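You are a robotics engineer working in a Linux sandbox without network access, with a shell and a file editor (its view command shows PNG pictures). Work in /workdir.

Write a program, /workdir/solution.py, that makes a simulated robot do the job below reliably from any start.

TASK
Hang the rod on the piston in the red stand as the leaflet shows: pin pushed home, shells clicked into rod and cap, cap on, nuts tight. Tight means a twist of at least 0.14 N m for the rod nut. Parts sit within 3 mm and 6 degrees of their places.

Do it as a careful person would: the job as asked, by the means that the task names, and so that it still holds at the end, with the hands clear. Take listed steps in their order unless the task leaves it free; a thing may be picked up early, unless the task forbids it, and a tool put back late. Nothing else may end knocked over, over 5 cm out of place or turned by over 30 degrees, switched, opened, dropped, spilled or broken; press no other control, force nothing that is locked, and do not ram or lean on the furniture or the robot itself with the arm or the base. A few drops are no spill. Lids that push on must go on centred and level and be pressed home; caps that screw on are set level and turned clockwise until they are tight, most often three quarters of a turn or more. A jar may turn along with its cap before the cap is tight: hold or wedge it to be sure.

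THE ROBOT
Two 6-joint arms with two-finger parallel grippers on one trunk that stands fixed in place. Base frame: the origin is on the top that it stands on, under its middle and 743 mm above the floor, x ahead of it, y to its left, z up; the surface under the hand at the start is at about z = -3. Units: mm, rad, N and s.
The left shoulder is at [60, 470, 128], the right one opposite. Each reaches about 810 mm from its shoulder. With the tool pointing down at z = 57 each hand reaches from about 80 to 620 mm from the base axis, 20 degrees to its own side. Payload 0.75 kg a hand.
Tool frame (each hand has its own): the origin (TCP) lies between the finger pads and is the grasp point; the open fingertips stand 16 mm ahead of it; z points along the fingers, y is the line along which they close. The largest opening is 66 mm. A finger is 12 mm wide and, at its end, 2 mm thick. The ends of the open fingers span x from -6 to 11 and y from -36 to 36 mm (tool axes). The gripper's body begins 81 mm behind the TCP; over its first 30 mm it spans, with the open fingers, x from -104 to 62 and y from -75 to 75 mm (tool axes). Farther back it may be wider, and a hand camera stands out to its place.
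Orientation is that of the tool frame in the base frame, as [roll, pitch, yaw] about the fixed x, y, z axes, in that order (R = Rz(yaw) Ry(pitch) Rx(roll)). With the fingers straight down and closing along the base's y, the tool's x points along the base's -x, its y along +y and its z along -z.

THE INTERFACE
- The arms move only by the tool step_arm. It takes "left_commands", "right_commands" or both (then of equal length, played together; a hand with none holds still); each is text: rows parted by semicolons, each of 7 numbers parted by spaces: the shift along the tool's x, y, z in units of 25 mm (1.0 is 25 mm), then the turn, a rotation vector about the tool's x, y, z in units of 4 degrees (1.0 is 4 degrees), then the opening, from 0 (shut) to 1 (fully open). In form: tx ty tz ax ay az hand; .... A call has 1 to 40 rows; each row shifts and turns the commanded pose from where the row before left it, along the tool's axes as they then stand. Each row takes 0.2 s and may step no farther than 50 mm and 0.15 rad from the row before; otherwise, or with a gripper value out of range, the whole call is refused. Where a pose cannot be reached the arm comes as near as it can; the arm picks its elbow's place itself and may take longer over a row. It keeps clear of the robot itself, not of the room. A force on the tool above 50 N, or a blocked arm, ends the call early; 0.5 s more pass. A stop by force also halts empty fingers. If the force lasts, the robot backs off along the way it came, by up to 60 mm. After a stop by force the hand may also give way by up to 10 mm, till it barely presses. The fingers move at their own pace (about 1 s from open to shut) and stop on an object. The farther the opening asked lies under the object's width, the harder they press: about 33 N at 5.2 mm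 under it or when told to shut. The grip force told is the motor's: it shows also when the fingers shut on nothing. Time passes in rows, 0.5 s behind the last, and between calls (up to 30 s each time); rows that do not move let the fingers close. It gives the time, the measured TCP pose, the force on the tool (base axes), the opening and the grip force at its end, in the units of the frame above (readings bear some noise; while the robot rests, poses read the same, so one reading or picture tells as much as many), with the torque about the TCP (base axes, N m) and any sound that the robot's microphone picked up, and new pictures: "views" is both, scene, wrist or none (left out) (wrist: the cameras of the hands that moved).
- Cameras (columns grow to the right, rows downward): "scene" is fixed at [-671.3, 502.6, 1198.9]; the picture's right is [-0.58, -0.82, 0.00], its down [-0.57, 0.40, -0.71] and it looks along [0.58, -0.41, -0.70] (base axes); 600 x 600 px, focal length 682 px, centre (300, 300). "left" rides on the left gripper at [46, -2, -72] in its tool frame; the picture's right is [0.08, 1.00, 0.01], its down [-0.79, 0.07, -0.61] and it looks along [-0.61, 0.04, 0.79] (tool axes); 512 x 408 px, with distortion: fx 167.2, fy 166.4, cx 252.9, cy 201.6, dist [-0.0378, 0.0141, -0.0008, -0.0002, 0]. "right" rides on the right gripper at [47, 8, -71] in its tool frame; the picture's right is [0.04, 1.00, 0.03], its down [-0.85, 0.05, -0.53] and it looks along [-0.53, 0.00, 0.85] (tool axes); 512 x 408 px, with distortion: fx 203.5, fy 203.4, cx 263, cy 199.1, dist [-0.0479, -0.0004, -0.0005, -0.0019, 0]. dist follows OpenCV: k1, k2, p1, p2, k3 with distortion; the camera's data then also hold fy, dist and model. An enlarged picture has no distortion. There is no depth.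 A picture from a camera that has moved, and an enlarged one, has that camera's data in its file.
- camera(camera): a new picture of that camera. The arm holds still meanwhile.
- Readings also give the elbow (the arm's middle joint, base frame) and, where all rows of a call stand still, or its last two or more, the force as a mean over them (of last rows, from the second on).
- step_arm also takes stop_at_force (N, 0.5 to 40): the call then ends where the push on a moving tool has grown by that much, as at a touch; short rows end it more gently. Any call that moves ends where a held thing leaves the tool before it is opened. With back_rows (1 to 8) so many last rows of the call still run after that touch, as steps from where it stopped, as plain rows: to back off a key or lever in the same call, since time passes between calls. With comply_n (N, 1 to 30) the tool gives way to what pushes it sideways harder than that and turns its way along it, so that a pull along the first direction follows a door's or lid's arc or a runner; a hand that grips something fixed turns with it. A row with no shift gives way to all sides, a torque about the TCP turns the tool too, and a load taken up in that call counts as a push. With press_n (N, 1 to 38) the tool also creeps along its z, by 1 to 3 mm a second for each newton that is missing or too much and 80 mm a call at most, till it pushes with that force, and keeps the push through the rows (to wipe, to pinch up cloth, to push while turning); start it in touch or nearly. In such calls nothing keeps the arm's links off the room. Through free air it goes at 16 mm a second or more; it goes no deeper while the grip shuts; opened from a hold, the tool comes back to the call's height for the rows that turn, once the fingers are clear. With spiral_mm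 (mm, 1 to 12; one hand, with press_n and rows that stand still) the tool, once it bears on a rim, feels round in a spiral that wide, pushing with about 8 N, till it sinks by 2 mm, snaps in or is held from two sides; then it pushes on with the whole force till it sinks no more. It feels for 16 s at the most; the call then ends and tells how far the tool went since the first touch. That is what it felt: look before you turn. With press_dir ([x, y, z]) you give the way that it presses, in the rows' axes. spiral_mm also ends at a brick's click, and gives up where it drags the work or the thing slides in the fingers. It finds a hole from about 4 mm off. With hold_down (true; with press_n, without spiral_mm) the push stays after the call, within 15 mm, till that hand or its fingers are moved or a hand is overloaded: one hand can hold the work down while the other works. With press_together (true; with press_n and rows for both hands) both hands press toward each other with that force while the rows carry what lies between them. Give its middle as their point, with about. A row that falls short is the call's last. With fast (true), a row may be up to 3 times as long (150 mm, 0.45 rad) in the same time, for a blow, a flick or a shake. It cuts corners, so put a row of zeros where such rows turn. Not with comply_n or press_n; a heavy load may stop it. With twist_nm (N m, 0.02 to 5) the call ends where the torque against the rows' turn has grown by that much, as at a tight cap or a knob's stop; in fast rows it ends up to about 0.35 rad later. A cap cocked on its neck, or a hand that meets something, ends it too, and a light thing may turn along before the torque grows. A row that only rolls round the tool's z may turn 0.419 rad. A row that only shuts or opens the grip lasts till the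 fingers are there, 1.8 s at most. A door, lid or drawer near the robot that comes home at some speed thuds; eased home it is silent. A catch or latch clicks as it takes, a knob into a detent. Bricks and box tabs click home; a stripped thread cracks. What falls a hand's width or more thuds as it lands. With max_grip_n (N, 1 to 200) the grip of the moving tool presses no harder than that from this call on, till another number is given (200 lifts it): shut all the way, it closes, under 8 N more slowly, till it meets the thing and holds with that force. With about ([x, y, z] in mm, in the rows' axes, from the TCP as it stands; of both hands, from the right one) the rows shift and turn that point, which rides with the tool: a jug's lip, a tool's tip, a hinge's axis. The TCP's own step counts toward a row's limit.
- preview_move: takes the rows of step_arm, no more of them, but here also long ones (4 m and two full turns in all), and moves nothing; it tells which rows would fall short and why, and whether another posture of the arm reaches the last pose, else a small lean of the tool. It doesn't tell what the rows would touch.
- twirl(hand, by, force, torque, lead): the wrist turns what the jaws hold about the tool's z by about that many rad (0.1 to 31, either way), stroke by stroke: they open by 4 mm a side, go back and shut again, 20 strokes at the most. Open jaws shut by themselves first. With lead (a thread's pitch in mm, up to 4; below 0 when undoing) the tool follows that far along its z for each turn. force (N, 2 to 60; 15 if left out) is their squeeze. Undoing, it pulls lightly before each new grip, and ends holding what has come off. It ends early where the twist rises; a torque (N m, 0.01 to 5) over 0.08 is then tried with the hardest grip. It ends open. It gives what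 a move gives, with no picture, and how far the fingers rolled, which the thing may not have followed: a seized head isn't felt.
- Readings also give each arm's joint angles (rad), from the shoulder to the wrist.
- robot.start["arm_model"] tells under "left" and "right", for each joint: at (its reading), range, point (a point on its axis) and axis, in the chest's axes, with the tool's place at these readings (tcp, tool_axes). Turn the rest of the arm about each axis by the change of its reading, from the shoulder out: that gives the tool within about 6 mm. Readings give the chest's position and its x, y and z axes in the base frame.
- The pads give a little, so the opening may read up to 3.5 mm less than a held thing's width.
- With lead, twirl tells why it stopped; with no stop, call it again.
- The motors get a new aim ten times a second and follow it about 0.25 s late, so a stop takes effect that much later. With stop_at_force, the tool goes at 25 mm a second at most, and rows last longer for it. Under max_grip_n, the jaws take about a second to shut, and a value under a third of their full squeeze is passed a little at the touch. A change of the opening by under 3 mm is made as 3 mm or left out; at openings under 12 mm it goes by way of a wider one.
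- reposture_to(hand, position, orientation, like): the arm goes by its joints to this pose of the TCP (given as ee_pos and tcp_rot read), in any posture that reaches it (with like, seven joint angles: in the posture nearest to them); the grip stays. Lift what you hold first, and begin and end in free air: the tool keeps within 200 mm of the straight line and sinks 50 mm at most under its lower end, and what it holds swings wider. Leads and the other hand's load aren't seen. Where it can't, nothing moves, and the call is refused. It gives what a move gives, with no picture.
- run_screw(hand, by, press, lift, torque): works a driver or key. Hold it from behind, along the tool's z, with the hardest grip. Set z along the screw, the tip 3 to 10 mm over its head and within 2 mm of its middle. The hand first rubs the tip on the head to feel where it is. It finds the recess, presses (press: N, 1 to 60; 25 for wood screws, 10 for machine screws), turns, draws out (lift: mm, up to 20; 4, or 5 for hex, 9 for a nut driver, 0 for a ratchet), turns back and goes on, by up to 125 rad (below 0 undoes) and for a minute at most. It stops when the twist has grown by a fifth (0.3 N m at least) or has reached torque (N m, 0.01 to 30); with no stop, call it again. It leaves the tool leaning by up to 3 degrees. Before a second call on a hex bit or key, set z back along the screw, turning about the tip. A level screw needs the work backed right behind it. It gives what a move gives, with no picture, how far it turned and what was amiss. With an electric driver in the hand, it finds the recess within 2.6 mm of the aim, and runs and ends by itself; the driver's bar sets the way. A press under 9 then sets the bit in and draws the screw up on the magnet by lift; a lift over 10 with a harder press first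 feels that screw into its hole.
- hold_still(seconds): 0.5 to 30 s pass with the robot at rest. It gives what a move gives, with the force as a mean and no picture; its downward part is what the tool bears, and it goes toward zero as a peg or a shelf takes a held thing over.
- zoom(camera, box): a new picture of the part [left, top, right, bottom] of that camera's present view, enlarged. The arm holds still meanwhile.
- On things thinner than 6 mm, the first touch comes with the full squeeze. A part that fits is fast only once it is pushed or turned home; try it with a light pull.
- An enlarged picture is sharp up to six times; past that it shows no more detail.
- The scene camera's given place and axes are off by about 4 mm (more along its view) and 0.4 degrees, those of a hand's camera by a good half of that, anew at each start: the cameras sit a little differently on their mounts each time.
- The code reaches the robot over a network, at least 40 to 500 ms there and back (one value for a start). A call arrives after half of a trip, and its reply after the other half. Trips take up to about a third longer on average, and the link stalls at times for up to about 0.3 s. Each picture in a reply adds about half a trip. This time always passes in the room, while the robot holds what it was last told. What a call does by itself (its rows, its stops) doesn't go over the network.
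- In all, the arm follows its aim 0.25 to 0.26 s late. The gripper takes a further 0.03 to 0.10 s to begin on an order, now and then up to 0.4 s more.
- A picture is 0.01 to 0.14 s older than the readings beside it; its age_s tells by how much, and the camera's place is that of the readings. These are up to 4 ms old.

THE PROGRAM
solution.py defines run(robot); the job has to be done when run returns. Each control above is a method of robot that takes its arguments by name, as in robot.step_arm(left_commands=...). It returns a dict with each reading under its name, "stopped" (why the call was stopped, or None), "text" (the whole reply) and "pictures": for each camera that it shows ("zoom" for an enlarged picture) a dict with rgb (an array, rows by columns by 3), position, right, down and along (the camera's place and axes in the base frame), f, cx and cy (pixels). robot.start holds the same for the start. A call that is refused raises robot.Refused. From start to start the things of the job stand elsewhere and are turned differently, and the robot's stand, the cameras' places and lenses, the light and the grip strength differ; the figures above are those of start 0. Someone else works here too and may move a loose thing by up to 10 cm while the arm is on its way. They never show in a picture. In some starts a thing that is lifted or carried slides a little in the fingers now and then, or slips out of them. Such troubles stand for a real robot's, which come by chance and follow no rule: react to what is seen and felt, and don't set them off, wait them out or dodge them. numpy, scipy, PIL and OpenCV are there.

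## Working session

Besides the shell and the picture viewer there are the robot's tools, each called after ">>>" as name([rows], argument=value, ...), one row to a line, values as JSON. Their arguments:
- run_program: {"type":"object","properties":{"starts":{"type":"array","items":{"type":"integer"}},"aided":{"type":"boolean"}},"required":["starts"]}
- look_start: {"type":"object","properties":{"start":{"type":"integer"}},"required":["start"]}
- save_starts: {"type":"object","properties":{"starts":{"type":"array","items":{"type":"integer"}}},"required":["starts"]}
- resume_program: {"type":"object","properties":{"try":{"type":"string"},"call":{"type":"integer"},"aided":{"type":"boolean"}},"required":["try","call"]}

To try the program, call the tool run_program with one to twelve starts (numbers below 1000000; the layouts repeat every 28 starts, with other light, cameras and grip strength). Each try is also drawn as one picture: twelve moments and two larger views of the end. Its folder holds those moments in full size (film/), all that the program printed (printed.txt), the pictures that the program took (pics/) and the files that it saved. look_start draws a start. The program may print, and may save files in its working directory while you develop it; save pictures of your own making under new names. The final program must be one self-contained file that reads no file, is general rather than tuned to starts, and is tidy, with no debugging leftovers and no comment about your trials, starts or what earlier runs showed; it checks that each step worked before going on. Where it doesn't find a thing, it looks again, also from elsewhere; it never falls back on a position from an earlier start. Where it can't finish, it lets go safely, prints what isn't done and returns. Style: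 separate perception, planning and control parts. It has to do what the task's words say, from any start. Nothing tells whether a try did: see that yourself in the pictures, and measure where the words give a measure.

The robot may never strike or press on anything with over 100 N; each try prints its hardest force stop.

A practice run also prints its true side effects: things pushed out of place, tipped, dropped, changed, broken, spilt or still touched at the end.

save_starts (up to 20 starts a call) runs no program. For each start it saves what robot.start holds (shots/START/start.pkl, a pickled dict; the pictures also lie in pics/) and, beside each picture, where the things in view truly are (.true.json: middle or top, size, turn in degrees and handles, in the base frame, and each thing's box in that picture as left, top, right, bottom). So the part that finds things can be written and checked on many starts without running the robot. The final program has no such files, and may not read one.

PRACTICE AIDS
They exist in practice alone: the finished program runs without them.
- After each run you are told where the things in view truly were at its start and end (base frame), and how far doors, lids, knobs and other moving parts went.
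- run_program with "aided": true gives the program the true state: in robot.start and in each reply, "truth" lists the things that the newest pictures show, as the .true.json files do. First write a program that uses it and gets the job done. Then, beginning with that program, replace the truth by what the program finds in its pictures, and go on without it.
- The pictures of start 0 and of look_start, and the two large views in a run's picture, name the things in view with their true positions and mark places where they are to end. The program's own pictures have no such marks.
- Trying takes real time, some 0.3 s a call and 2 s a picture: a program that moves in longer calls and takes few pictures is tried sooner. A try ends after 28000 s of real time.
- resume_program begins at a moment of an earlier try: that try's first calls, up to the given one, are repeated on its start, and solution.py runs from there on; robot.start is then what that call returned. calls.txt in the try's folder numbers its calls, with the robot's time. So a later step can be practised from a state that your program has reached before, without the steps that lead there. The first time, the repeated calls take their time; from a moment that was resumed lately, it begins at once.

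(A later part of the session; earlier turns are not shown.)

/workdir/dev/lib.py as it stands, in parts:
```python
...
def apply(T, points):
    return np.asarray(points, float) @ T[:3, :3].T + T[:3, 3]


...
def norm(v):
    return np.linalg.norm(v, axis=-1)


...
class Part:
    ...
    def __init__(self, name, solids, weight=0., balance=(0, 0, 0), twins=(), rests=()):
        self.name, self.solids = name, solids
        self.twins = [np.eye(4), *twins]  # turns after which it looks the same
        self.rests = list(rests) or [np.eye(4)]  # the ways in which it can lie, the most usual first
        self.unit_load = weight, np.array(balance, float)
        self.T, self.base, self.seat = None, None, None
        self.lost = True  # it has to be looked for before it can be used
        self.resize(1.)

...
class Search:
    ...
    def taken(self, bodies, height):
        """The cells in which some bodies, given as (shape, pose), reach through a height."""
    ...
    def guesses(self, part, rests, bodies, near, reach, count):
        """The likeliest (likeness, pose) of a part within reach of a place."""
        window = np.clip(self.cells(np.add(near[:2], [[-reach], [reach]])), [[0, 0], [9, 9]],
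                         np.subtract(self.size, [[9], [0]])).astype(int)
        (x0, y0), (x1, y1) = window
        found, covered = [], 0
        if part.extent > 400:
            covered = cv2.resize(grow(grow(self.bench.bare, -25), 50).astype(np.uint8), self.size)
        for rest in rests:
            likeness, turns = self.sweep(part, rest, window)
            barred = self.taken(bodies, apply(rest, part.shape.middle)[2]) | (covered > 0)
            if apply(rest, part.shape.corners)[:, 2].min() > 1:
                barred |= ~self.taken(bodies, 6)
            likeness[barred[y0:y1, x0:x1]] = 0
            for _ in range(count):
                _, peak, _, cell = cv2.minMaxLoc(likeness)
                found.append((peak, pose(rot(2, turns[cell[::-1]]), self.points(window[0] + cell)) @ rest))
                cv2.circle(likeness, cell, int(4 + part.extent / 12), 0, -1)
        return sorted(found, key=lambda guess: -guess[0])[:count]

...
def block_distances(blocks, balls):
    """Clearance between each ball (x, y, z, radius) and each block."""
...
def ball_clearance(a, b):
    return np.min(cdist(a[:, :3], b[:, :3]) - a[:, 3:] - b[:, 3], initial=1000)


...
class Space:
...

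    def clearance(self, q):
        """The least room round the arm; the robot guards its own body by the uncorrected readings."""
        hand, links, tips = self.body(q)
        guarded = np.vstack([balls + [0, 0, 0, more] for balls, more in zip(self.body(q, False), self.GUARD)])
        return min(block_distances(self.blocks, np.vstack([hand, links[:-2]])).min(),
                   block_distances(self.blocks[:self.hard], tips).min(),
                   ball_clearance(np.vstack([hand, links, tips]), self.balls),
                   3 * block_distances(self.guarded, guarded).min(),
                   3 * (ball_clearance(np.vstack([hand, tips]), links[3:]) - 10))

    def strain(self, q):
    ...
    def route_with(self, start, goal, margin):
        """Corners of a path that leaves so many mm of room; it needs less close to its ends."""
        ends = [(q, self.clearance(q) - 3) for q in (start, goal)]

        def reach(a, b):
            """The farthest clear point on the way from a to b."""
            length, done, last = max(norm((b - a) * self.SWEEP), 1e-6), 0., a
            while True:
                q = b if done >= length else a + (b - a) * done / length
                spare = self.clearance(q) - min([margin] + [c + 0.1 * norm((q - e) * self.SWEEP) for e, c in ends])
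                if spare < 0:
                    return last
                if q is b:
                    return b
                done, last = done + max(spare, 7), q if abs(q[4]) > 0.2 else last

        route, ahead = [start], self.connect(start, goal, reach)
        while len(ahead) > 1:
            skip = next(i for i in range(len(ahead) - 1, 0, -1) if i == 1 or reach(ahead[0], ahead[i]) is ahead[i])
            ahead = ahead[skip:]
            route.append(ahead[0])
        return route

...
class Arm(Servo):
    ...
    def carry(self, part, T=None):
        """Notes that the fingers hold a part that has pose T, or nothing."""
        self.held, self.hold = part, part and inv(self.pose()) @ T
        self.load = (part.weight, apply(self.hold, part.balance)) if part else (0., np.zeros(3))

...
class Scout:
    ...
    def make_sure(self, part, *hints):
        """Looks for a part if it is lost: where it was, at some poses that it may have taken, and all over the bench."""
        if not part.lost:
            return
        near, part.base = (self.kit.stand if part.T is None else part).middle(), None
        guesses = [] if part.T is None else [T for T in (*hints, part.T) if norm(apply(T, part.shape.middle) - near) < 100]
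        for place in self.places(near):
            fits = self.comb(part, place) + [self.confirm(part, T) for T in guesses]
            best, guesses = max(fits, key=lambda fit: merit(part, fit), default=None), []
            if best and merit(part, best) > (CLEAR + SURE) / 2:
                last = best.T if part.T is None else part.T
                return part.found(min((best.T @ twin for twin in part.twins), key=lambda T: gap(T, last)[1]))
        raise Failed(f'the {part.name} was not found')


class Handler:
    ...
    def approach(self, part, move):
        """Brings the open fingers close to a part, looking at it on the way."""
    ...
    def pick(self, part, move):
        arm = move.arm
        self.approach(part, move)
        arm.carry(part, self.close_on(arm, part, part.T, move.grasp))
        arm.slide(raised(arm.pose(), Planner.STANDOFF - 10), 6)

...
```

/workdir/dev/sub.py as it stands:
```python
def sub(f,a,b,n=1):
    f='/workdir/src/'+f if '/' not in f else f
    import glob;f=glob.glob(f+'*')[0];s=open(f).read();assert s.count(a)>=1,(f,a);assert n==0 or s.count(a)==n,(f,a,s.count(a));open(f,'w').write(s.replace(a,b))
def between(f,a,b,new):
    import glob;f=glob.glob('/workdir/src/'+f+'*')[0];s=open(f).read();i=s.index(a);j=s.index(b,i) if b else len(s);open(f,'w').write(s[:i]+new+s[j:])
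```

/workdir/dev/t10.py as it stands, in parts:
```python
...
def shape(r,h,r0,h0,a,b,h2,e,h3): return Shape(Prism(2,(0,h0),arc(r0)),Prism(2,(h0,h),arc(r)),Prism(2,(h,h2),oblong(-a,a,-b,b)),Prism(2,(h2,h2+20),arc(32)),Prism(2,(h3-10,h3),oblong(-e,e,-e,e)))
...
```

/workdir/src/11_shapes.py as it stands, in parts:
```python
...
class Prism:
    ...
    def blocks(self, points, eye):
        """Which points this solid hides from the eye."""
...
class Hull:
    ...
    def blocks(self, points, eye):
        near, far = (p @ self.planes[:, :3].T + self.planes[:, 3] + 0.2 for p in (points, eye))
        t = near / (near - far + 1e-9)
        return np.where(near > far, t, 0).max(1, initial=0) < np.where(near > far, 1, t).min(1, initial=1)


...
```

```bash
cd /workdir; cat src/36_job.py
```

```text
class Job:
    """The leaflet's steps."""

    TRIES = 9
    PIN_FORCE, SHELL_FORCE = 19, 43  # N at the most, in a steady push
    SHOVES = range(26, 41, 2)  # N, for a tight pin
    # How far a base may have moved since it was last seen: shifts and turns.
    PLAY = {'piston': (0.5, 0.5, 0.1, 0.003, 0.003, 0.02), 'rod': (0.3, 0.3, 0.2, 0.01, 0.01, 0.02),
            'cap': (1.5, 1.5, 0.5, 0.01, 0.01, 0.03)}

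    def __init__(self, robot):
        self.cell = Cell(robot)
        self.kit, self.hands = self.cell.kit, Handler(self.cell)
        self.planner, self.scout, self.runner = self.hands.planner, self.hands.scout, NutRunner(self.hands)
        self.facing = None  # the pose in which the piston is to stand

    def steps(self):
        """What has to come about, in order, and the call that does it."""
        kit = self.kit
        return [('parts found', self.take_stock),
                ("piston's bore within reach", self.turn_piston),
                ('rod in the piston', self.hang_rod),
                ('pin started', self.start_pin),
                ('pin pushed home', self.drive_pin),
                ('shell clicked into the rod', lambda: self.fit_shell(0, kit.rod, kit.big_end())),
                ('shell clicked into the cap', lambda: self.fit_shell(1, kit.cap, np.eye(4))),
                ('cap on', self.put_cap),
                ('first nut on', lambda: self.start_nut(0)),
                ('second nut on', lambda: self.start_nut(1)),
                *[(f'{which} nut {state}', lambda index=index: self.tighten_nut(index))
                  for state in ('run down', 'tight') for index, which in enumerate(('first', 'second'))],
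                ('rod set straight', self.straighten),
                ('pin checked', self.check_pin)]

    def attempt(self, step):
        """Carries out a step. After trouble the hands get clear, and it is begun anew."""
        self.cell.link.clicked = False
        for count in range(1, self.TRIES + 1):
            try:
                return step()
            except Exception as trouble:  # whatever it was, the hands have to get clear
                print(f'Trouble: {trouble}.')
                self.recover(put_away=count % 3 == 0)
        raise Failed('a step keeps failing')

    def recover(self, put_away):
        for arm in sorted(self.cell.arms, key=lambda arm: bool(arm.held)):
            arm.shunned.append(arm.goal)
            with contextlib.suppress(Failed):
                self.hands.get_clear(arm)
                if arm.held and put_away:
                    self.hands.put_away(arm)

    def withdraw(self):
        """Takes both hands well clear of the work."""
        for arm in self.cell.arms * 2:
            with contextlib.suppress(Failed):
                self.cell.travel(arm, arm.home, None)

    def take_stock(self):
        """Finds the parts, then measures the stand and the kit's size from three sides."""
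        cell, stand, views = self.cell, self.kit.stand, []
        self.scout.take_stock()
        for arm in cell.arms:
            if cell.face(arm, [stand], stand.middle(), 220, 0.8):
                views.append(cell.picture(arm, stand.corners()))
        views.append(cell.picture(None, stand.corners()))
        for doubt in (3, 0.5):
            fit = measure(stand, views, stand.T, doubt * np.array([1, 1, 0.5, 0.001, 0.001, 0.01, 0.005]), 0.5)
            stand.found(fit.T @ shift(stand.shape.middle * (1 - fit.size)))
            self.kit.piston.found(stand.T)
            self.kit.resize(self.kit.size * fit.size)
        self.scout.find_circlip()
        costs = [self.pin_cost(self.kit.piston.T @ twin) for twin in stand.twins]
        self.facing = self.kit.piston.T @ stand.twins[int(costs[0] > costs[1] + 10)]

    def present(self, part, goal, point):
        """Brings a part to where its way in begins, with the other hand looking on at a point.

        Returns the arm, and that way as seen from the part's base.
        """
        move, base = self.hands.fetch(part, goal), goal.bases[0]
        self.cell.face(self.cell.other(move.arm), [part, base], point, avoid=move.path @ move.grasp.T)
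        return move.arm, inv(base.T) @ move.path

    def measure_base(self, base, points, arm=None):
        """Takes views of some points of a base, and sets them right on it."""
        views = self.cell.pictures(apply(base.T, points), arm)
        if base is self.kit.piston:
            views = Fit(self.kit.stand.shape, views, self.kit.stand.T, np.repeat([0.1, 0.001], 3), 1.).views
        fit = measure(base, views, base.T, self.PLAY[base.name], 0.5 if base is self.kit.piston else 1., (0, 0, 0))
        base.found(fit.T)
        return fit.views

    def align(self, arm, base, points, doubt):
        """Measures how the held part stands to the base that it goes into."""
        part, views = arm.held, self.measure_base(base, points, arm)
        spread = doubt * np.repeat([1, min(part.extent / 2400, 0.025)], 3)
        arm.carry(part, measure(part, views, part.T, spread, 0.15, apply(inv(arm.hold), TIP)).T)

    def insert(self, arm, base, points, T, nose, stroke, force, short=5, guided=False):
        """Lines the held part up a stroke away from pose T in its base's frame, and pushes it there.

        If it stays so many mm short, it has caught: it is drawn back and lined up anew, later a little to one side.
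        """
        for spread in (0, 0, 0.4, 0.6):
            aside = spread * unit(np.cross(stroke, self.planner.random.standard_normal(3)))
            arm.hover(shift(-stroke) @ base.T @ T, nose, unit(stroke))
            self.align(arm, base, points, 0.7)
            arm.hover(shift(aside - stroke) @ base.T @ T, nose, unit(stroke))
            if arm.feed(shift(aside) @ base.T @ T, nose, unit(stroke), force, guided) < short:
                return
            arm.relax()
            arm.slide(arm.trail.pop(), 5)
        raise Failed(f'the {arm.held.name} catches on the {base.name}')

    def inspect(self, part, base, points, spread=(1, 1, 1, 0.03, 0.03, 0.03)):
        """Measures how a part that has been let go sits on its base."""
        part.found(part.T, base)
        self.cell.expose(part, apply(base.T, points).mean(0))
        views = self.measure_base(base, points)
        part.found(measure(part, views, base.T @ part.seat, spread, 0.15, (0, 0, 0)).T, base)

    def sits(self, part, T, length, angle):
        """Whether a part is out of the hands and within so many mm and degrees of pose T."""
        self.cell.things()
        limits = np.r_[np.broadcast_to(length, 3), np.broadcast_to(angle, 3) * DEG]
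        return not self.cell.holder(part) and bool(np.all(np.abs(part.offset(T)) < limits))

    def turn_piston(self):
        """Turns the piston in its stand, stroke by stroke, if the pin could not be brought in as it stood.

        Shutting the fingers turns it by some degrees, so it is measured anew in each grip.
        """
        piston, hands = self.kit.piston, self.hands

        def remaining():
            return untwist(inv(piston.T) @ self.facing)[5]

        self.scout.make_sure(piston)
        for _ in range(14):
            if abs(remaining()) < 2.5 * DEG:
                return
            plan = self.planner.swivel(piston, remaining() + 6 * DEG * np.sign(remaining()))
            require(plan, 'no hand can turn the piston')
            _, arm, grasp, path, _ = plan[0]
            hands.approach(piston, plan[0])
            hands.close_on(arm, piston, piston.T, grasp)
            piston.found(hands.sight(arm, piston, lying_spread(piston.T, 1, 0.1)))
            hold, angle = inv(piston.T) @ arm.pose(), min(remaining(), untwist(inv(path[0]) @ path[-1])[5], key=abs)
            for step in np.linspace(0, angle, len(path))[1:]:
                arm.slide(piston.T @ turn(2, step) @ hold, 3)
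            piston.found(self.facing @ turn(2, angle - remaining()))
            hands.let_go(arm, Planner.STANDOFF)
            piston.found(hands.sight(arm, piston, lying_spread(piston.T, 1, 0.05)))
            self.measure_base(piston, corners((-50, -50, 10), (50, 50, 70)), arm)
        raise Failed('the piston does not turn')

    def hang_rod(self):
        kit, k = self.kit, self.kit.size
        rod, piston, nose = kit.rod, kit.piston, np.zeros(3)
        whole, lower = corners((-40, -60, 25), (40, 60, 270)), corners((-35, -40, 25), (35, 40, 200))
        self.scout.make_sure(piston)
        self.scout.make_sure(rod, kit.bore())
        if not self.sits(rod, kit.bore(), 1.5, 4):
            goal = from_above(kit.bore(), 95 * k, [piston, kit.stand])
            arm, way = self.present(rod, goal, apply(kit.bore(), 50 * EZ))
            self.align(arm, piston, whole, 2)
            past_jaws = inv(piston.T) @ self.facing @ raised(way[-1], 35 * k)
            self.insert(arm, piston, whole, past_jaws, nose, -49 * k * EZ, 4)
            self.insert(arm, piston, lower, raised(way[-1], -2.5), nose, -34.5 * k * EZ, 8)
            self.hands.let_go(arm, 90)
            self.inspect(rod, piston, lower)
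        require(self.sits(rod, kit.bore(), 1.5, 4), "the rod's eye is not in line with the piston's bore")

    def pin_goal(self):
        """The pin's way until it has passed half the rod's eye."""
        kit = self.kit
        return Goal([kit.bore() @ shift((depth - BOSS_FACE - PIN_HALF) * kit.size * EX) for depth in (-4, 10, 30)],
                    [kit.piston, kit.stand, kit.rod])

    def pin_pushes(self):
        """The (cost, tool pose) in which the shut fingers' corner bears on the rim of the pin's end."""
        k = self.kit.size
        return [(abs(lean - 45) / 20 + abs(roll) / 100, self.kit.bore() @ shift(-PIN_HALF * k * EX) @ turn(0, roll * DEG)
                 @ frame(leaning(1, -lean), side * EY, -7 * k * EZ) @ shift(-TIP + 5 * side * EX))
                for roll in range(-75, 76, 15) for side in (1, -1) for lean in np.array([22, 30, 40, 50]) + 5 * side]

    def pin_cost(self, T):
        """How hard it would be to fit the pin if the piston had pose T."""
        kit = self.kit
        with self.cell.supposing(kit.piston, T), self.cell.supposing(kit.rod, kit.bore()):
            push = self.planner.poke(self.pin_pushes(), -36 * kit.size * T[:3, 0], 0, self.pin_goal().bases)
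            return self.planner.put_cost(kit.pin, self.pin_goal()) + total(push)

    def pin_is_started(self):
        return self.sits(self.kit.pin, self.kit.bore(), (52 * self.kit.size, 3, 3), 10)

    def pin_shortfall(self):
        """Measures how many mm the pin has yet to go."""
        pin, piston = self.kit.pin, self.kit.piston
        pin.found(self.kit.bore() @ shift(pin.offset(self.kit.bore())[0] * EX))
        tail = pin.offset(piston.T)[0] - PIN_HALF * pin.size
        self.inspect(pin, piston, corners((tail - 10, -35, 12), (0, 35, 70)), (2.5, 0.3, 0.3, 0.001, 0.01, 0.01))
        return -pin.offset(self.kit.bore())[0]

    def start_pin(self):
        kit = self.kit
        pin, piston, scene = kit.pin, kit.piston, corners((-100, -30, 17), (10, 30, 67))
        self.scout.make_sure(piston)
        self.scout.make_sure(pin, self.pin_goal().path[-1], kit.bore())
        if not self.pin_is_started():
            arm, way = self.present(pin, self.pin_goal(), apply(kit.bore(), -40 * EX))
            inward, nose = piston.T[:3, 0], PIN_HALF * kit.size * way[-1][0, :3]
            self.align(arm, piston, scene, 2)
            self.insert(arm, piston, scene, way[1], nose, 14 * kit.size * inward, 14, 7, True)
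            missing = arm.feed(piston.T @ way[2], nose, inward, self.PIN_FORCE, guided=True)
            for force in self.SHOVES:
                if missing > 12:
                    missing = arm.shove(piston.T @ way[2] @ inv(arm.hold), inward, force)
            self.hands.let_go(arm)
            self.pin_shortfall()
        require(self.pin_is_started(), 'the pin is not in the bore')

    def drive_pin(self):
        """Pushes the pin on until the circlip stops it."""
        self.start_pin()
        kit = self.kit
        pin, bore, inward = kit.pin, kit.bore(), kit.bore()[:3, 0]
        way = (pin.offset(bore)[0] - 4) * inward
        arm, start, end = self.hands.reach_for(self.pin_pushes(), way, 0, [pin, *self.pin_goal().bases])
        arm.slide(start, 5)
        arm.settle(start, loose=inward)
        arm.push(shift(-1.5 * inward) @ end, inward, self.PIN_FORCE)
        tight = arm.effort + 4 > self.PIN_FORCE
        missing = arm.push(shift(3 * inward) @ end, inward, min(arm.effort + 6, self.PIN_FORCE)) - 3
        for force in self.SHOVES:
            if tight:
                missing = arm.shove(end, inward, force)
                tight = missing > 2
        pin.found(shift(-max(missing, 0) * inward) @ bore)
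        arm.relax()
        arm.slide(backed(start, 15))
        require(self.pin_shortfall() < 1.5, 'the pin does not go home')

    def check_pin(self):
        kit = self.kit
        self.cell.look_at([kit.pin, kit.piston], apply(kit.bore(), -PIN_HALF * kit.size * EX))
        if kit.piston.lost or kit.pin.lost or self.pin_shortfall() > 1.5:
            self.drive_pin()

    def choose(self, parts, index, goals):
        """Of two like parts, gives each to the goal that it can reach more easily."""
        if index == 0 and not any(part.lost or part.base or self.cell.holder(part) for part in parts):
            parts[:] = min(itertools.permutations(parts), key=lambda order: sum(
                min(total(self.planner.delivery(*pair)), 2 * Planner.FAIR) for pair in zip(order, goals)))
        self.scout.make_sure(parts[index], goals[index].path[-1])
        return parts[index]

    def shell_goals(self):
        kit = self.kit
        return [from_above(kit.rod.T @ kit.big_end(), 62, [kit.rod]), from_above(kit.cap.T, 40, [kit.cap])]

    def shell_cost(self):
        """How hard it is to set a shell into the cap where that lies."""
        return self.planner.put_cost(self.kit.shells[1], self.shell_goals()[1]) if self.kit.cap.T[2, 2] > 0.95 else np.inf

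    def fit_shell(self, index, base, seat):
        kit, link = self.kit, self.cell.link
        scene = apply(seat, corners((-15, -40, -35), (15, 40, 33)))
        for part in (kit.rod, kit.cap):
            self.scout.make_sure(part)
        if base is kit.cap and not self.cell.holder(kit.shells[1]):
            self.hands.arrange(base, self.shell_cost)
        shell = self.choose(kit.shells, index, self.shell_goals())

        def sits(length, angle):
            return self.sits(shell, base.T @ seat, *((2.5, 7) if link.clicked else (length, angle)))

        if not sits((10, 4, 6), (50, 20, 20)):
            self.lay_shell(shell, self.shell_goals()[index], scene)
        shell.found(shell.T, base)
        for remedy, limits in ((self.centre_shell, ((1.8, 4, 6), (50, 6, 6))), (self.level_shell, (6, (4, 9, 9)))):
            if not sits(*limits):
                remedy(shell, base.T @ seat)
                self.inspect(shell, base, scene, (1, 1, 1, 0.08, 0.03, 0.03))
        require(sits((1.8, 2, 3), 6), f'the shell lies askew in the {base.name}')
        if not link.clicked:
            self.press_shell(shell, base.T @ seat)
            self.inspect(shell, base, scene, (0.5, 0.5, 0.5, 0.02, 0.005, 0.005))
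        require(sits((2.5, 2.5, 0.4), 6), f'the shell has not clicked into the {base.name}')

    def lay_shell(self, shell, goal, scene):
        """Lowers a shell as far as the fingertips can go, and lets it sink into its seat."""
        base, radius = goal.bases[0], SHELL_RADIUS * shell.size
        arm, way = self.present(shell, goal, goal.path[-1][:3, 3])
        self.cell.link.clicked = False
        self.align(arm, base, np.vstack([scene, way[0][:3, 3]]), 2)
        _, y, z = apply(inv(arm.hold), TIP + np.outer(np.linspace(-5, 5, 11), EX)).T
        height = max(np.max(-z - np.sqrt(np.maximum(radius ** 2 - y ** 2, 0))), 0) + 0.5
        self.insert(arm, base, scene, raised(way[-1], height), -radius * EZ, (height - 20) * EZ, 3, 3)
        self.hands.let_go(arm, 60)
        shell.found(base.T @ way[-1])
        self.inspect(shell, base, scene, (1, 1, 1, 0.08, 0.03, 0.03))

    def centre_shell(self, shell, T):
        """Brings a shell between the faces of its seat, which has pose T, by shutting the fingers on those."""
        poses = [(abs(lean) / 10, T @ frame(leaning(0, lean), side * EX, -26 * shell.size * EZ) @ shift(-TIP))
                 for side in (1, -1) for lean in (0, 20, -20)]
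        arm, _, end = self.hands.reach_for(poses, 40 * EZ, 50, [shell.base])
        arm.slide(end, 5)
        arm.settle(end)
        arm.set_fingers(18 * shell.size)
        arm.set_fingers(35)
        arm.slide(backed(arm.pose(), 60))
        shell.found(T @ turn(0, shell.offset(T)[3]))

    def level_shell(self, shell, T):
        """Pushes a shell's raised end down until it is flush with its seat, which has pose T."""
        roll = shell.offset(T)[3]
        flush = np.sign(roll) * (10.9 * np.cos(roll) + 11.4) * shell.size * EY
        poses = [(abs(lean) / 5, T @ frame(leaning(1, lean), side * EX, flush) @ shift(-TIP))
                 for side in (1, -1) for lean in (0, 8, -8)]
        arm, _, end = self.hands.reach_for(poses, 35 * EZ, 13 * shell.size, [shell.base])
        above = raised(end, 4 + 22 * abs(np.sin(roll)))
        arm.slide(above, 5)
        arm.settle(above)
        arm.push(end, -EZ, 6)
        arm.relax()
        arm.slide(raised(arm.pose(), 45))
        shell.found(T)

    def press_shell(self, shell, T):
        poses = [(abs(lean) / 10, T @ frame(leaning(0, lean), side * EX, leaning(0, lean) * 20.1 * shell.size) @ shift(-TIP))
                 for side in (1, -1) for lean in (0, 10, -10)]
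        arm, _, end = self.hands.reach_for(poses, 30 * EZ, 6, [shell.base])
        arm.slide(raised(end, 5), 5)
        arm.settle(raised(end, 5))
        arm.push(raised(end, -4), -EZ, self.SHELL_FORCE, guided=True,
                 done=lambda: self.cell.link.clicked or arm.force > self.SHELL_FORCE)
        arm.relax()
        arm.slide(backed(arm.pose(), 60))

    def put_cap(self):
        kit = self.kit
        cap, rod, nose = kit.cap, kit.rod, np.zeros(3)
        seat, studs = kit.big_end() @ turn(0, np.pi), (STUD_TOP - ROD_LENGTH) * kit.size
        scene = apply(kit.big_end(), corners((-15, -42, -25), (15, 42, 70)))
        self.scout.make_sure(rod)
        self.scout.make_sure(cap, rod.T @ seat)
        if not self.sits(cap, rod.T @ seat, 1.5, 4):
            arm, way = self.present(cap, from_above(rod.T @ seat, studs + 10, [rod]), apply(rod.T @ seat, -studs * EZ))
            self.align(arm, rod, scene, 2)
            self.insert(arm, rod, scene, raised(way[-1], -2.5), nose, -(studs + 4.5) * EZ, 10)
            self.hands.let_go(arm, 50)
            self.inspect(cap, rod, scene)
        require(self.sits(cap, rod.T @ seat, 1.5, 4), 'the cap does not sit on the rod')
        cap.found(cap.T, rod)

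    def nut_goal(self, side):
        """A nut's way onto its stud, with as much of a first turn as a hand can give it there."""
        kit = self.kit
        top = kit.rod.T @ kit.stud(side)
        goals = [Goal([raised(top, 10), *(screwed(top, angle) for angle in np.linspace(0, spin, 4))], [kit.rod, kit.cap])
                 for spin in (2.1, 0.5)]
        return goals[int(self.planner.put_cost(kit.nuts[0], goals[0]) > Planner.FAIR)]

    def start_nut(self, index):
        """Sets a nut on its stud and gives it the first turn."""
        kit, rod, nose = self.kit, self.kit.rod, np.zeros(3)
        self.scout.make_sure(rod)
        goals, thread = [self.nut_goal(side) for side in (-1, 1)], kit.stud(2 * index - 1, STUD_TOP - 5)
        nut = self.choose(kit.nuts, index, goals)
        if not self.sits(nut, rod.T @ thread, (3, 3, 7), (15, 15, 180)):
            arm, way = self.present(nut, goals[index], goals[index].path[1][:3, 3])
            scene = apply(way[1], corners((-25, -25, -43), (25, 25, 24)))
            self.align(arm, rod, scene, 2)
            self.insert(arm, rod, scene, raised(way[1], -5), nose, -7 * EZ, 6, 6)
            self.align(arm, rod, scene, 0.7)
            self.cell.things()
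            require(norm(nut.offset(rod.T @ way[1])[:2]) < 1.1, 'the nut does not go onto its stud')
            self.runner.stroke(arm, nut, arm.pose() @ arm.hold, STUD_TOP - ROD_LENGTH - LUG_HEIGHT)
            self.runner.look(arm, nut)
        require(self.sits(nut, rod.T @ thread, (3, 3, 7), (15, 15, 180)), 'the nut is not on its stud')
        nut.found(nut.T, rod)

    def tighten_nut(self, index):
        self.start_nut(index)
        self.runner.tighten(self.kit.nuts[index])

    def straighten(self):
        """Turns the rod and the piston back, as tightening the nuts has turned them in the stand."""
        rod, piston = self.kit.rod, self.kit.piston
        upright = self.facing @ shift(BORE_HEIGHT * rod.size * EZ)
        for part in (piston, rod):
            self.scout.make_sure(part)
        if not self.sits(rod, upright, 3, (4, 4, 2.5)):
            grasps = all_round(rod, fitting_grasps(rod))
            arm, _, end = self.hands.reach_for([(grasp.cost, rod.T @ grasp.T) for grasp in grasps], 75 * EZ, 52, [rod])
            rod.found(self.hands.close_on(arm, rod, rod.T, grasps[0]._replace(T=inv(rod.T) @ end)))
            hold, angle = inv(arm.pose()) @ rod.T, rod.offset(upright)[5]
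            T = upright @ turn(2, -angle - np.sign(angle) * DEG) @ inv(upright) @ arm.pose()
            arm.slide(T, 3)
            arm.settle(T)
            rod.found(arm.pose() @ hold)
            self.hands.let_go(arm, 90)
            self.inspect(rod, piston, corners((-35, -40, 25), (35, 40, 200)))
        require(self.sits(rod, upright, 3, 4), 'the rod does not stand straight')


def run(robot):
    job = Job(robot)
    steps = job.steps()
    try:
        job.cell.calibrate()
        while steps:
            job.attempt(steps[0][1])
            steps.pop(0)
    except Failed as trouble:
        job.recover(put_away=True)
        print(f"Gave up, as {trouble}. Not done: {', '.join(name for name, _ in steps)}.")
    job.withdraw()
```

```bash
cd /workdir; cat src/23_grasps.py src/30_arm.py src/31_hand.py; cat dev/t31.py | head -30; cat dev/e11.py
```

```text
SPARE = 6  # mm between each open finger and a part, as a rule
Grasp = namedtuple('Grasp', 'T width cost spare', defaults=[SPARE])  # T: the tool's pose in the part's frame


def pinches(part, point, approach, closing, width, cost=0., spare=SPARE):
    """The two grasps that put the fingertips at a point of a part, given for size 1."""
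    return [Grasp(frame(approach, side * closing, np.array(point) * part.size) @ shift(-TIP),
                  width * part.size, cost, spare) for side in (1, -1)]


def all_round(part, grasps):
    """The grasps, on every side on which the part is the same."""
    return [grasp._replace(T=twin @ grasp.T) for grasp in grasps for twin in part.twins]


def leaning(axis, degrees):
    """Straight down, but turned about an axis."""
    return rot(axis, degrees * DEG) @ -EZ


def fitting_grasps(part):
    """Grasps with which a part can be put in its place."""
    if part.name == 'rod':
        groups = [pinches(part, (0, 0, 94), leaning(0, lean), EX, 20.8, lean / 40) for lean in (0, 15, 30)]
    elif part.name == 'pin':
        groups = [pinches(part, 4 * leaning(1, -lean) - 9 * EX, leaning(1, -lean), EY, 2 * PIN_RADIUS, lean / 60)
                  for lean in (0, 10, 20, 30)]
    elif part.name == 'shell':
        groups = [pinches(part, (0, 20.5, -7.5), leaning(0, lean), EX, 19, abs(lean) / 20) for lean in (0, 20, -20, 40)]
        groups += [pinches(part, 22.7 * leaning(0, lean), leaning(0, lean), EX, 19, 7 + lean / 10) for lean in (0, 20)]
    elif part.name == 'cap':
        groups = [pinches(part, -24 * EZ, -leaning(0, lean), EX, 20.9, lean / 30) for lean in (0, 20)]
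    else:
        groups = [pinches(part, 5.2 * EZ, leaning(0, lean), EX, 12.3, lean / 3, 4.5) for lean in range(0, 25, 6)]
    return sum(groups, [])


def lifting_grasps(part):
    """Further grasps, good for passing a part to the other hand or for putting it down anew."""
    if part.name == 'rod':
        groups = [pinches(part, (-3, 0, 72), leaning(1, 90 + lean), EY, 25.7, abs(lean) / 30) for lean in (0, 20, -15)]
    elif part.name == 'pin':
        groups = [pinches(part, 4 * leaning(1, lean) + 9 * EX, leaning(1, lean), EY, 2 * PIN_RADIUS, cost)
                  for lean, cost in ((15, 0), (30, 0), (45, 1))]
    elif part.name == 'shell':
        groups = [pinches(part, (x, 0, z), leaning(1, lean), EY, 2 * SHELL_RADIUS, 1.)
                  for lean, x, z in ((0, 0, -7), (45, -3.5, -6), (90, -6, -3), (135, -2, -5.5))]
        groups += [pinches(part, (-2, 0, -21.75), -EX, EZ, 2.6, 2.), pinches(part, (0, 21.5, -4), -EZ, EY, 2.4, 3.)]
    elif part.name == 'cap':
        groups = [pinches(part, (0, 27, -17), leaning(0, lean), EX, 20.7, abs(lean) / 60) for lean in (0, -20, -40, 20)]
        groups += [pinches(part, (-5, 30 * side, -11.8), -EX, EZ, LUG_HEIGHT, 1.) for side in (1, -1)]
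    else:
        groups = [pinches(part, 6.5 * EZ + 2.5 * leaning(1, lean), leaning(1, lean), EY, 14.6, 2.) for lean in (45, 90, 135)]
        groups += [pinches(part, 4.5 * EZ, R @ leaning(0, lean), R[:, 0], 13.8, lean / 30, 4)
                   for lean in (15, 30, 45, 55) for R in (rot(2, angle * DEG) for angle in (0, 15, 30, 45))]
    return sum(groups, [])


def skirt_grasps(piston, width):
    """Grasps of the piston's skirt in which fingers that are so far apart keep clear of its rim and its bosses."""
    fingers = np.vstack([finger_solid(side, width, 1.5).edges[:, 0] for side in (-1, 1)])
    groups = [pinches(piston, R @ (0, 35.5, 59.5), R @ leaning(1, lean), R[:, 1], 6)
              for lean in range(-60, 61, 10) for R in (rot(2, angle * DEG) for angle in range(-24, 25, 8))]
    return [grasp for grasp in sum(groups, []) if not piston.shape.holds(apply(raised(grasp.T, -1.5), fingers)).any()]


def hooks(nut):
    """Tool poses, in a nut's frame, in which a corner of the shut fingers dips into its hole."""
    return [shift((NUT_HEIGHT * nut.size - 2) * EZ) @ turn(2, angle * DEG) @ turn(0, tilt * DEG)
            @ frame(leaning(1, side * lean), EY) @ shift(-TIP + 5 * side * EX)
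            for angle in range(0, 360, 15) for tilt in (0, 25, -25) for lean in (20, 35) for side in (1, -1)]


def backed(T, distance):
    """A tool pose drawn back along the fingers."""
    return T @ shift(-distance * EZ)


def raised(T, height):
    return shift(height * EZ) @ T


def screwed(T, angle):
    """A nut's pose after a clockwise turn on its thread."""
    return T @ pose(rot(2, -angle), -angle / (2 * np.pi) * PITCH * EZ)
# ======================================================================================
# CONTROL
# ======================================================================================

class Link:
    """The line to the robot, with its latest readings."""

    def __init__(self, robot):
        self.robot = robot
        self.readings = robot.start
        self.clicked = False  # whether a click was heard since this was last cleared

    def call(self, name, **arguments):
        try:
            reply = getattr(self.robot, name)(**arguments)
        except self.robot.Refused as refusal:
            raise Failed(f'the robot refused {name}: {refusal}') from refusal
        self.readings = {**self.readings, **reply}
        self.clicked |= any(sound in str(reply.get('heard')) for sound in ('click', 'snap'))
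        return reply


class Servo:
    """Drives one arm's soft joints, making up for their sag and friction."""

    STIFFNESS = np.array([84, 250, 250, 52, 90, 20.])  # N m per rad
    JITTER = np.array([1, 1.5, 2.5, 2, 2.5, 2]) * 1e-3

    def __init__(self, link, hand):
        self.link, self.hand = link, hand
        self.kin = Kinematics(hand, link.readings)
        self.load = (0., np.zeros(3))  # weight in N, and where it acts in the tool's frame
        self.opening = 1.
        self.command = self.q - self.sag(self.q)
        self.trust = 0.
        self.effort = 0.  # N with which the arm is pushing
        self.shunned = []  # postures in which, or on the way to which, something went wrong

    @property
    def q(self):
        return self.kin.read(self.link.readings)

    @property
    def force(self):
        return norm(self.link.readings[self.hand + '_wrist_force'])

    @property
    def width(self):
        return self.link.readings[self.hand + '_width']

    def give(self, q, force, point, torque=(0, 0, 0)):
        """How far the joints yield to a force at a point of the tool."""
        return self.kin.jacobian(q, point).T @ np.r_[np.asarray(force) / 1000, torque] / self.STIFFNESS

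    def sag(self, q):
        weight, point = self.load
        return self.kin.gravity(q) * [0, 0.0023, 0.0023, 0, 0, 0] + self.give(q, -weight * EZ, point)

    def friction(self, q):
        """How far each joint trails its aim."""
        return (np.array([4.5, 2.5, 3, 3, 3, 3]) + np.abs(self.kin.gravity(q)) * [0, 1.25, 1.25, 0, 0, 0]) * 1e-3

    def commands(self, path):
        """The commands under which the joints pass through these readings."""
        moves = np.diff([self.q, *path], axis=0)
        return [q - self.sag(q) + np.sign(move) * (self.friction(q) - self.JITTER * np.exp(-abs(move) / self.JITTER))
                for q, move in zip(path, moves)]

    def rows(self, commands):
        """The commands as (row, command) pairs, with long steps split up."""
        rows, last, before = [], self.command, self.kin.fk(self.command)
        for command in commands:
            length, angle = gap(before, self.kin.fk(command))
            for q in np.linspace(last, command, int(max(length / 45, angle / 0.14)) + 2)[1:]:
                step = untwist(inv(before) @ self.kin.fk(q)) / np.repeat([25, 4 * DEG], 3)
                rows.append((' '.join(f'{v:.5f}' for v in (*step, self.opening)), q))
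                last, before = q, self.kin.fk(q)
        return rows

    def send(self, commands, rest=1, **options):
        """Plays commands, then rests for some rows."""
        rows = self.rows(list(commands) + [commands[-1] if len(commands) else self.command] * rest)
        for i in range(0, len(rows), 40):
            text = '; '.join(row for row, _ in rows[i:i + 40])
            self.link.call('step_arm', **{self.hand + '_commands': text}, **options)
            self.command = rows[i:i + 40][-1][1]
            self.check()

    def check(self):
        """Fails if the last move ended early."""
        reply = self.link.readings
        if reply['stopped'] or 'out of reach' in reply['text']:
            self.resume()
            raise Failed(f"the {self.hand} arm stopped: {reply['stopped'] or 'out of reach'}")

    def resume(self):
        """Goes on from where the arm is, after a move that the robot ended by itself."""
        self.command, self.trust = self.q - self.sag(self.q), 0.

    def follow(self, path, rest=1):
        """Moves through free air, and learns from where the arm ends up what it was really told."""
        self.send(self.commands(path), rest)
        self.command = self.command + (self.q - path[-1]) * (1 - self.trust)
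        self.trust, self.effort = 0.5, 0.

    def bear(self, path, force, point, rest=1):
        """Follows a path, bearing down with a point of the tool."""
        self.send([command + self.give(q, -force * EZ, point) for q, command in zip(path, self.commands(path))], rest)

    def hop(self, q):
        """Passes a straight wrist, where the tool's pose leaves the joints in doubt: by the joints, or else in one row."""
        command = q - self.sag(q)
        T = self.kin.fk(command)
        try:
            self.link.call('reposture_to', hand=self.hand, position=T[:3, 3].tolist(),
                           orientation=Rotation.from_matrix(T[:3, :3]).as_euler('xyz').tolist(),
                           like=np.insert(command * self.kin.sign, 2, 0).tolist())
        except Failed:
            *others, _, roll = (self.command + command) / 2
            self.send([*(np.r_[others, np.sign(q[4]) * bend, roll] for bend in (-0.04, 0.095)), command])
        self.command, self.trust = command, 0.
        self.check()
        if norm(self.q - q) > 0.5:
            self.resume()
            raise Failed(f'the {self.hand} wrist has turned over')

    def traverse(self, path):
        """Follows a long path through free air."""
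        for index, (straight, rows) in enumerate(itertools.groupby(path, key=lambda q: abs(q[4]) < 0.15)):
            rows = list(rows)
            if not straight:
                if index:
                    self.hop(rows[0])
                self.follow(rows)
class Arm(Servo):
    """An arm that moves its tool to true poses, and what it holds."""

    def __init__(self, link, hand):
        super().__init__(link, hand)
        self.lens = View(link.readings['pictures'][hand])
        self.cal = Calibration(self.kin, inv(self.kin.fk(self.q)) @ self.lens.told)
        self.home = np.array([0, -0.35, 1.45, 0, 1.85, 0])
        self.goal = self.home  # where it was last sent
        self.held, self.grasp, self.hold = None, None, None  # hold: the held part's pose in the tool's frame
        self.trail = []  # the poses through which the held part can be drawn back

    def pose(self):
        return self.cal.tool(self.q)

    def camera(self):
        return self.pose() @ self.cal.seat()

    def line(self, T, step):
        """Joint readings along the straight way to a pose, in steps of so many mm."""
        start, bend = self.pose(), np.sign(self.q[4] + self.cal.error(self.q)[4])
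        length, angle = gap(start, T)
        count = int(max(length, angle * 150) / step) + 1
        path = [self.cal.reading(between(start, T, (i + 1) / count), bend, 0.01) for i in range(count)]
        if any(q is None for q in path) or np.abs(np.diff([self.q, *path], axis=0)).max() > 0.6:
            raise Failed(f'the {self.hand} arm cannot move straight there')
        return path

    def slide(self, T, step=8):
        self.follow(self.line(T, step))

    def settle(self, T, point=TIP, loose=EZ, tolerance=0.35, tries=9):
        """Nudges the arm until a point of the tool is where pose T has it; the loose direction matters less."""
        last = np.inf
        for attempt in range(tries):
            now = self.pose()
            error, angle = apply(T, point) - apply(now, point), gap(now, T)[1]
            held_up, last = norm(error) > max(0.85 * last, 3), norm(error)
            if held_up or max(norm(error - 0.6 * loose * (error @ loose)) / tolerance, angle / 0.01) < 1 + attempt / 8:
                return
            move = np.zeros(6) if angle < 0.008 else self.line(T, 1000)[-1] - self.q
            move[3:] *= abs(move[3:]) > 0.003
            J = self.kin.jacobian(self.q + self.cal.error(self.q), point)[:3]
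            move[:3] = np.linalg.solve(J[:, :3], error - J[:, 3:] @ move[3:])
            move[:3] *= abs(move[:3]) * norm(J[:, :3].T) > tolerance / 2
            self.follow([self.q + move], rest=0)

    def push(self, T, direction, force, point=TIP, guided=False, done=lambda: False):
        """Feeds the tool along a direction toward pose T, as long as this force brings it on.

        It steers for its line, unless it is guided by what it pushes. Returns how many mm are
        still missing. The arm is left pressing.
        """
        def error():
            return apply(T, point) - apply(self.pose(), point)

        stalls, steer = 0, np.zeros(3)
        for _ in range(70):
            missing = error() @ direction
            if missing < 0.4 or stalls == 2 or done():
                break
            advance = min(missing, 2. if self.effort else 3.)
            aim = shift((advance - missing) * direction) @ T
            if guided and self.effort:
                aim = between(aim, shift(advance * direction) @ self.pose(), 0.4)
            else:
                steer = np.clip(0.9 * steer + 0.35 * (error() - missing * direction), -2, 2)
            lead = self.give(self.q, direction, point)
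            spring = self.kin.jacobian(self.q, point)[:3] @ lead
            softness, swerve = spring @ direction, norm(np.cross(spring, direction)) + 0.01
            commands = self.commands(self.line(shift(steer) @ aim, 2.1))
            self.send([command + self.effort * lead for command in commands], rest=int(self.effort > 0))
            gained = missing - error() @ direction
            if gained > advance + 1.5:
                self.effort = max(self.effort - (gained - advance) / softness / 2, 0)
            elif gained < 0.4 * advance:
                stalls += self.effort >= force and gained < 0.3
                more = min(0.4 * self.effort + 1.5, max(missing, 5) / softness, 2.5 / swerve)
                self.effort = min(self.effort + more, force)
        return error() @ direction

    def shove(self, T, direction, force, point=TIP):
        """Pushes toward pose T for a moment, harder than the arm may do for long. Returns how many mm are missing."""
        def missing():
            return (apply(T, point) - apply(self.pose(), point)) @ direction

        self.relax()
        self.settle(shift(-(missing() + (0 if self.held else 2)) * direction) @ T, point, direction, 0.8, 3)
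        command = self.commands(self.line(shift(min(8 - missing(), 0) * direction) @ T, 1000))[-1]
        with contextlib.suppress(Failed):
            self.send([command + self.give(self.q, force * (direction - 0.05 * EZ), point)], rest=4)
        self.relax()
        return missing()

    def relax(self):
        """Stops pressing."""
        self.effort = 0.
        self.send(np.linspace(self.command, self.q - self.sag(self.q), 4)[1:])

    def set_fingers(self, width):
        opening = float(np.clip(width / MAX_WIDTH, 0, 1))
        if opening != self.opening:
            self.opening = opening
            self.send([], rest=3)

    def carry(self, part, T=None):
        """Notes that the fingers hold a part that has pose T, or nothing."""
        self.held, self.hold = part, part and inv(self.pose()) @ T
        self.load = (part.weight, apply(self.hold, part.balance)) if part else (0., np.zeros(3))

    def feels(self, grasp):
        """Whether the shut fingers stand as far apart as a grasp needs."""
        return max(grasp.width - 3.5, 0.3 * grasp.width) < self.width < grasp.width + 0.6

    def hover(self, T, nose, direction):
        """Moves the held part to pose T, most exactly at its nose and across a direction."""
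        self.trail = self.trail or [self.pose()]
        if gap(self.pose() @ self.hold, T)[0] > 2:
            self.slide(T @ inv(self.hold), 5)
        self.settle(T @ inv(self.hold), apply(self.hold, nose), direction)

    def feed(self, T, nose, direction, force, guided=False):
        """Pushes the held part toward pose T. Returns how many mm are missing."""
        self.trail.append(self.pose())
        return self.push(T @ inv(self.hold), direction, force, apply(self.hold, nose), guided)
from dbg import *
def job(r,ck):
    o=pickle.load(open(f'/workdir/runs/{r}/ck_{ck}.pkl','rb'))[0];j=Job.__new__(Job);j.cell=o.cell;j.facing=o.facing;j.kit=o.kit;j.hands=Handler(j.cell);j.planner,j.scout,j.runner=j.hands.planner,j.hands.scout,NutRunner(j.hands);return j
def guard(s,q): h,l,f=s.body(q,False);return [round(block_distances(s.guarded,b).min()) for b in(h,l[:-2],f)]
if __name__=='__main__':
    j=job('044_start96',8);c=j.cell;nut=min(j.kit.nuts,key=lambda n:abs(n.T[1,3]))
    for a in c.arms:
        for m in j.planner.takes(a,nut,all_round(nut,fitting_grasps(nut)+lifting_grasps(nut)))[:7]:
            T=nut.T@m.grasp.T;s=c.space(a,[nut],alone=True).gripping(m.grasp.width+2*m.grasp.spare);q=a.cal.reading(T,np.sign(m.q[4]));print(a.hand,'%.1f'%m.cost,T[:3,2],T[:3,1],guard(s,q),'%.0f'%s.clearance(q),(a.kin.fk(q)-T)[:2,3].round())
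    for r in ('044_start101','044_start98'):
        j=job(r,3);c=j.cell;pin=j.kit.pin;print(r)
        for a in c.arms:
            for m in j.planner.puts(a,pin,fitting_grasps(pin),j.pin_goal())[::48][:4]:
                T=m.path[0]@m.grasp.T;s=c.space(a,[pin],alone=True).gripping(m.grasp.width);print(a.hand,'%.1f'%m.cost,T[:3,2],guard(s,m.q),m.q,(a.kin.fk(m.q)-T)[:2,3].round())
from dbg import *
def hooks():
    lib.print=lambda *a:None
    wrap_(Job,'align',lambda j,r,n,a,b,*x,**k:log('align',a.held.name,'in',b.name,tw(inv(b.T)@a.pose()@a.hold),'w',a.width))
    wrap_(Job,'inspect',lambda j,r,n,p,b,*x,**k:log('inspect',p.name,'in',b.name,tw(p.seat)))
    wrap_(Handler,'close_on',lambda h,r,n,a,p,T,g:log('grip',p.name,a.hand,'dw',float(a.width-g.width)))
    wrap_(Handler,'relocate',lambda h,r,n,p,plan:log('RELOCATED',p.name,p.middle()))
    wrap_(Scout,'make_sure',lambda h,r,n,p,*a:n and log('REFOUND',p.name,p.middle(),p.T[2,:3]))
    wrap_(NutRunner,'look',lambda s,r,n,a,p:log('nutlook h',float(s.height(p)),'yaw',float(np.arctan2(p.seat[1,0],p.seat[0,0])/DEG%60),'rod',s.kit.rod.offset(s.kit.bore())[3:]*57.3))
    Q=[]
    wrap_(NutRunner,'turn',lambda s,r,n,a,p,*x,**k:Q.append('%d/%.1f'%(100*r,a.width) if len(p)==1 else '%d'%(100*r)))
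    wrap_(NutRunner,'stroke',lambda s,r,n,*a:(log('stroke peak',float(r),*Q),Q.clear()))
    f=Job.recover
    def recover(j,*a,**k): err();rel();return f(j,*a,**k)
    Job.recover=recover
    for cls,name in ((Search,'candidates'),(Scout,'size_up'),(Cell,'calibrate')):
        def quiet(*a,_f=getattr(cls,name),**k):
            S['quiet']+=1
            try: return _f(*a,**k)
            finally: S['quiet']-=1
        setattr(cls,name,quiet)
def run(robot):
    robot=begin(robot);hooks();done=0
    if robot.start['t']>0:
        o,name=resume(robot);done=int(name);j=Job.__new__(Job);j.cell=o.cell;j.facing=o.facing;j.kit=o.kit;j.hands=Handler(j.cell);j.planner,j.scout,j.runner=j.hands.planner,j.hands.scout,NutRunner(j.hands)
    else: j=Job(robot);S['cell']=j.cell
    try:
        if robot.start['t']==0: j.cell.calibrate();j.cell.truth=S.get('all');save(j,'0')
        for i,(name,f) in list(enumerate(j.steps(),1))[done:globals().get('LAST')]:
            j.attempt(f);j.cell.bench.views=[];rel();log('DONE',name);save(j,str(i))
    except Failed: j.recover(True);log('GAVE UP')
    except Exception: err();log('CRASH')
    try: j.withdraw();log('END')
    except Exception: err();log('CRASH')
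```

```bash
cd /workdir/dev; cat > /tmp/p.py <<'EOF'
from sub import *
sub('22','''    def clearance(self, q):
        """The least room round the arm; the robot guards its own body by the uncorrected readings."""
''','''    def clearances(self, q):
        """The room that the arm has to things, to the other arm, to the robot's body and to itself.

        The robot guards its own body by the uncorrected readings.
        """
''')
sub('22','''        return min(block_distances(self.blocks, np.vstack([hand, links[:-2]])).min(),
                   block_distances(self.blocks[:self.hard], tips).min(),
                   ball_clearance(np.vstack([hand, links, tips]), self.balls),
                   3 * block_distances(self.guarded, guarded).min(),
                   3 * (ball_clearance(np.vstack([hand, tips]), links[3:]) - 10))
''','''        return np.array([block_distances(self.blocks, np.vstack([hand, links[:-2]])).min(),
                         block_distances(self.blocks[:self.hard], tips).min(),
                         ball_clearance(np.vstack([hand, links, tips]), self.balls),
                         3 * block_distances(self.guarded, guarded).min(),
                         3 * (ball_clearance(np.vstack([hand, tips]), links[3:]) - 10)])

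    def clearance(self, q):
        return self.clearances(q).min()
''')
sub('22','''        ends = [(q, self.clearance(q) - 3) for q in (start, goal)]
''','''        ends = [(q, self.clearances(q) - 3) for q in (start, goal)]
''')
sub('22','''                spare = self.clearance(q) - min([margin] + [c + 0.1 * norm((q - e) * self.SWEEP) for e, c in ends])
''','''                needed = np.minimum(*[room + 0.1 * norm((q - end) * self.SWEEP) for end, room in ends])
                spare = np.min(self.clearances(q) - np.minimum(needed, margin))
''')
sub('14','barred |= ~self.taken(bodies, 6)','barred |= ~self.taken(bodies, 3.5)')
sub('13','''        self.T, self.base, self.seat = None, None, None
''','''        self.T, self.base, self.seat = None, None, None
        self.origins = []  # the poses from which it has been picked up
''')
sub('34','''        self.approach(part, move)
        arm.carry(part,''','''        self.approach(part, move)
        part.origins.append(part.T)
        arm.carry(part,''')
sub('33','''        guesses = [] if part.T is None else [T for T in (*hints, part.T) if norm(apply(T, part.shape.middle) - near) < 100]
''','''        guesses = [] if part.T is None else (*hints, *part.origins[-1:], part.T)
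        guesses = [T for T in guesses if norm(apply(T, part.shape.middle) - near) < 100]
''')
EOF
PYTHONPATH=.:$PYTHONPATH python3 /tmp/p.py; ./build.sh e11.py 2>&1 | tail -3; cat build.sh; cat t23.py; cat t33.py; sed -n 1,60p ../src/11_shapes.py | grep -n "boxes" 
```

```text
  File "<stdin>", line 4, in <module>
  File "<stdin>", line 4, in <genexpr>
FileNotFoundError: [Errno 2] No such file or directory: 'e11.py'
#!/bin/bash
# usage: build.sh [experiment.py]  -> dev/lib.py (all of src) and solution.py (lib + optional experiment)
cd /workdir; python3 - "$@" <<'P'
import glob,sys
t='\n\n\n'.join(open(f).read().strip('\n') for f in sorted(glob.glob('src/*.py')))+'\n'
open('dev/lib.py','w').write(t)
if len(sys.argv)>1: t='import sys;sys.path.insert(0,"/workdir/dev")\nfrom lib import *\n'+''.join(open(f).read() for f in sys.argv[1:])
open('solution.py','w').write(t)
P
"""take_stock offline from ck_0 of runs: t23.py 034_start68 ..."""
from dbg import *
import tr
np.set_printoptions(precision=0)
R=[]
wrap_(Search,'candidates',lambda s,r,n,p,*a,**k:R.append((p,r)))
for n in sys.argv[1:]:
    c=pickle.load(open(f'/workdir/runs/{n}/ck_0.pkl','rb'))[0].cell;c.bench.redraw();tr.set_truth(c,c.truth,c.foot[:3,3]);K=c.kit;kit=c.kit=Kit();t=time.time();R.clear();Scout(c).take_stock();out=[]
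    out.append('leaf %d/%.2f st %d'%(gap(kit.leaflet.T,K.leaflet.T)[0],kit.leaflet.size-K.leaflet.size,gap(kit.stand.T,K.stand.T)[0]))
    for p,F in R[2:]:
        tt=[q.middle() for q in K.loose+K.fixed+[K.leaflet] if q.name==p.name.replace('pin on its rest','pin') and q.T is not None];m=apply(F[0].T,p.shape.middle)
        d=min([norm((m-x)[:2]) for x in tt],default=0)
        out.append('%s%d'%(p.name[:2],F[0].score*100)+('(%dmm)'%d if d>6 else '')+('!' if p.T is None else ''))
    print(n[-3:],'%.0fs'%(time.time()-t),'k%+.3f'%(kit.size-K.size),*out,flush=True)
"""t33 RUN call: commanded path of a call"""
from dbg import *
r,call=sys.argv[1],int(sys.argv[2]);c=pickle.load(open(f'/workdir/runs/{r}/ck_{sys.argv[3] if len(sys.argv)>3 else 1}.pkl','rb'))[0].cell;L=load(r);R={}
for n,i,k,x in L:
    if i==call: break
    R.update(x)
a=c.arms['right_commands' in k];c.link.readings=R;q=a.q;T=a.kin.fk(q);s=c.space(a);print('other',c.other(a).q,c.other(a).pose()[:3,3]);print(x[a.hand+'_wrist_force'],x['stopped'])
for j,row in enumerate(k[a.hand+'_commands'].split(';'),1):
    v=np.array(row.split(),float);T=T@twist(v[:6]*np.repeat([25,4*DEG],3));q=a.kin.ik(T,np.sign(q[4]));h,l,t=s.body(q)
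    if j%2==0: print(j,q,apply(a.cal.tool(q),TIP).round(),'cl %.0f'%s.clearance(q),'other %.0f own %.0f'%(ball_clearance(np.vstack([h,l,t]),s.balls),ball_clearance(np.vstack([h,t]),l[3:])))
```

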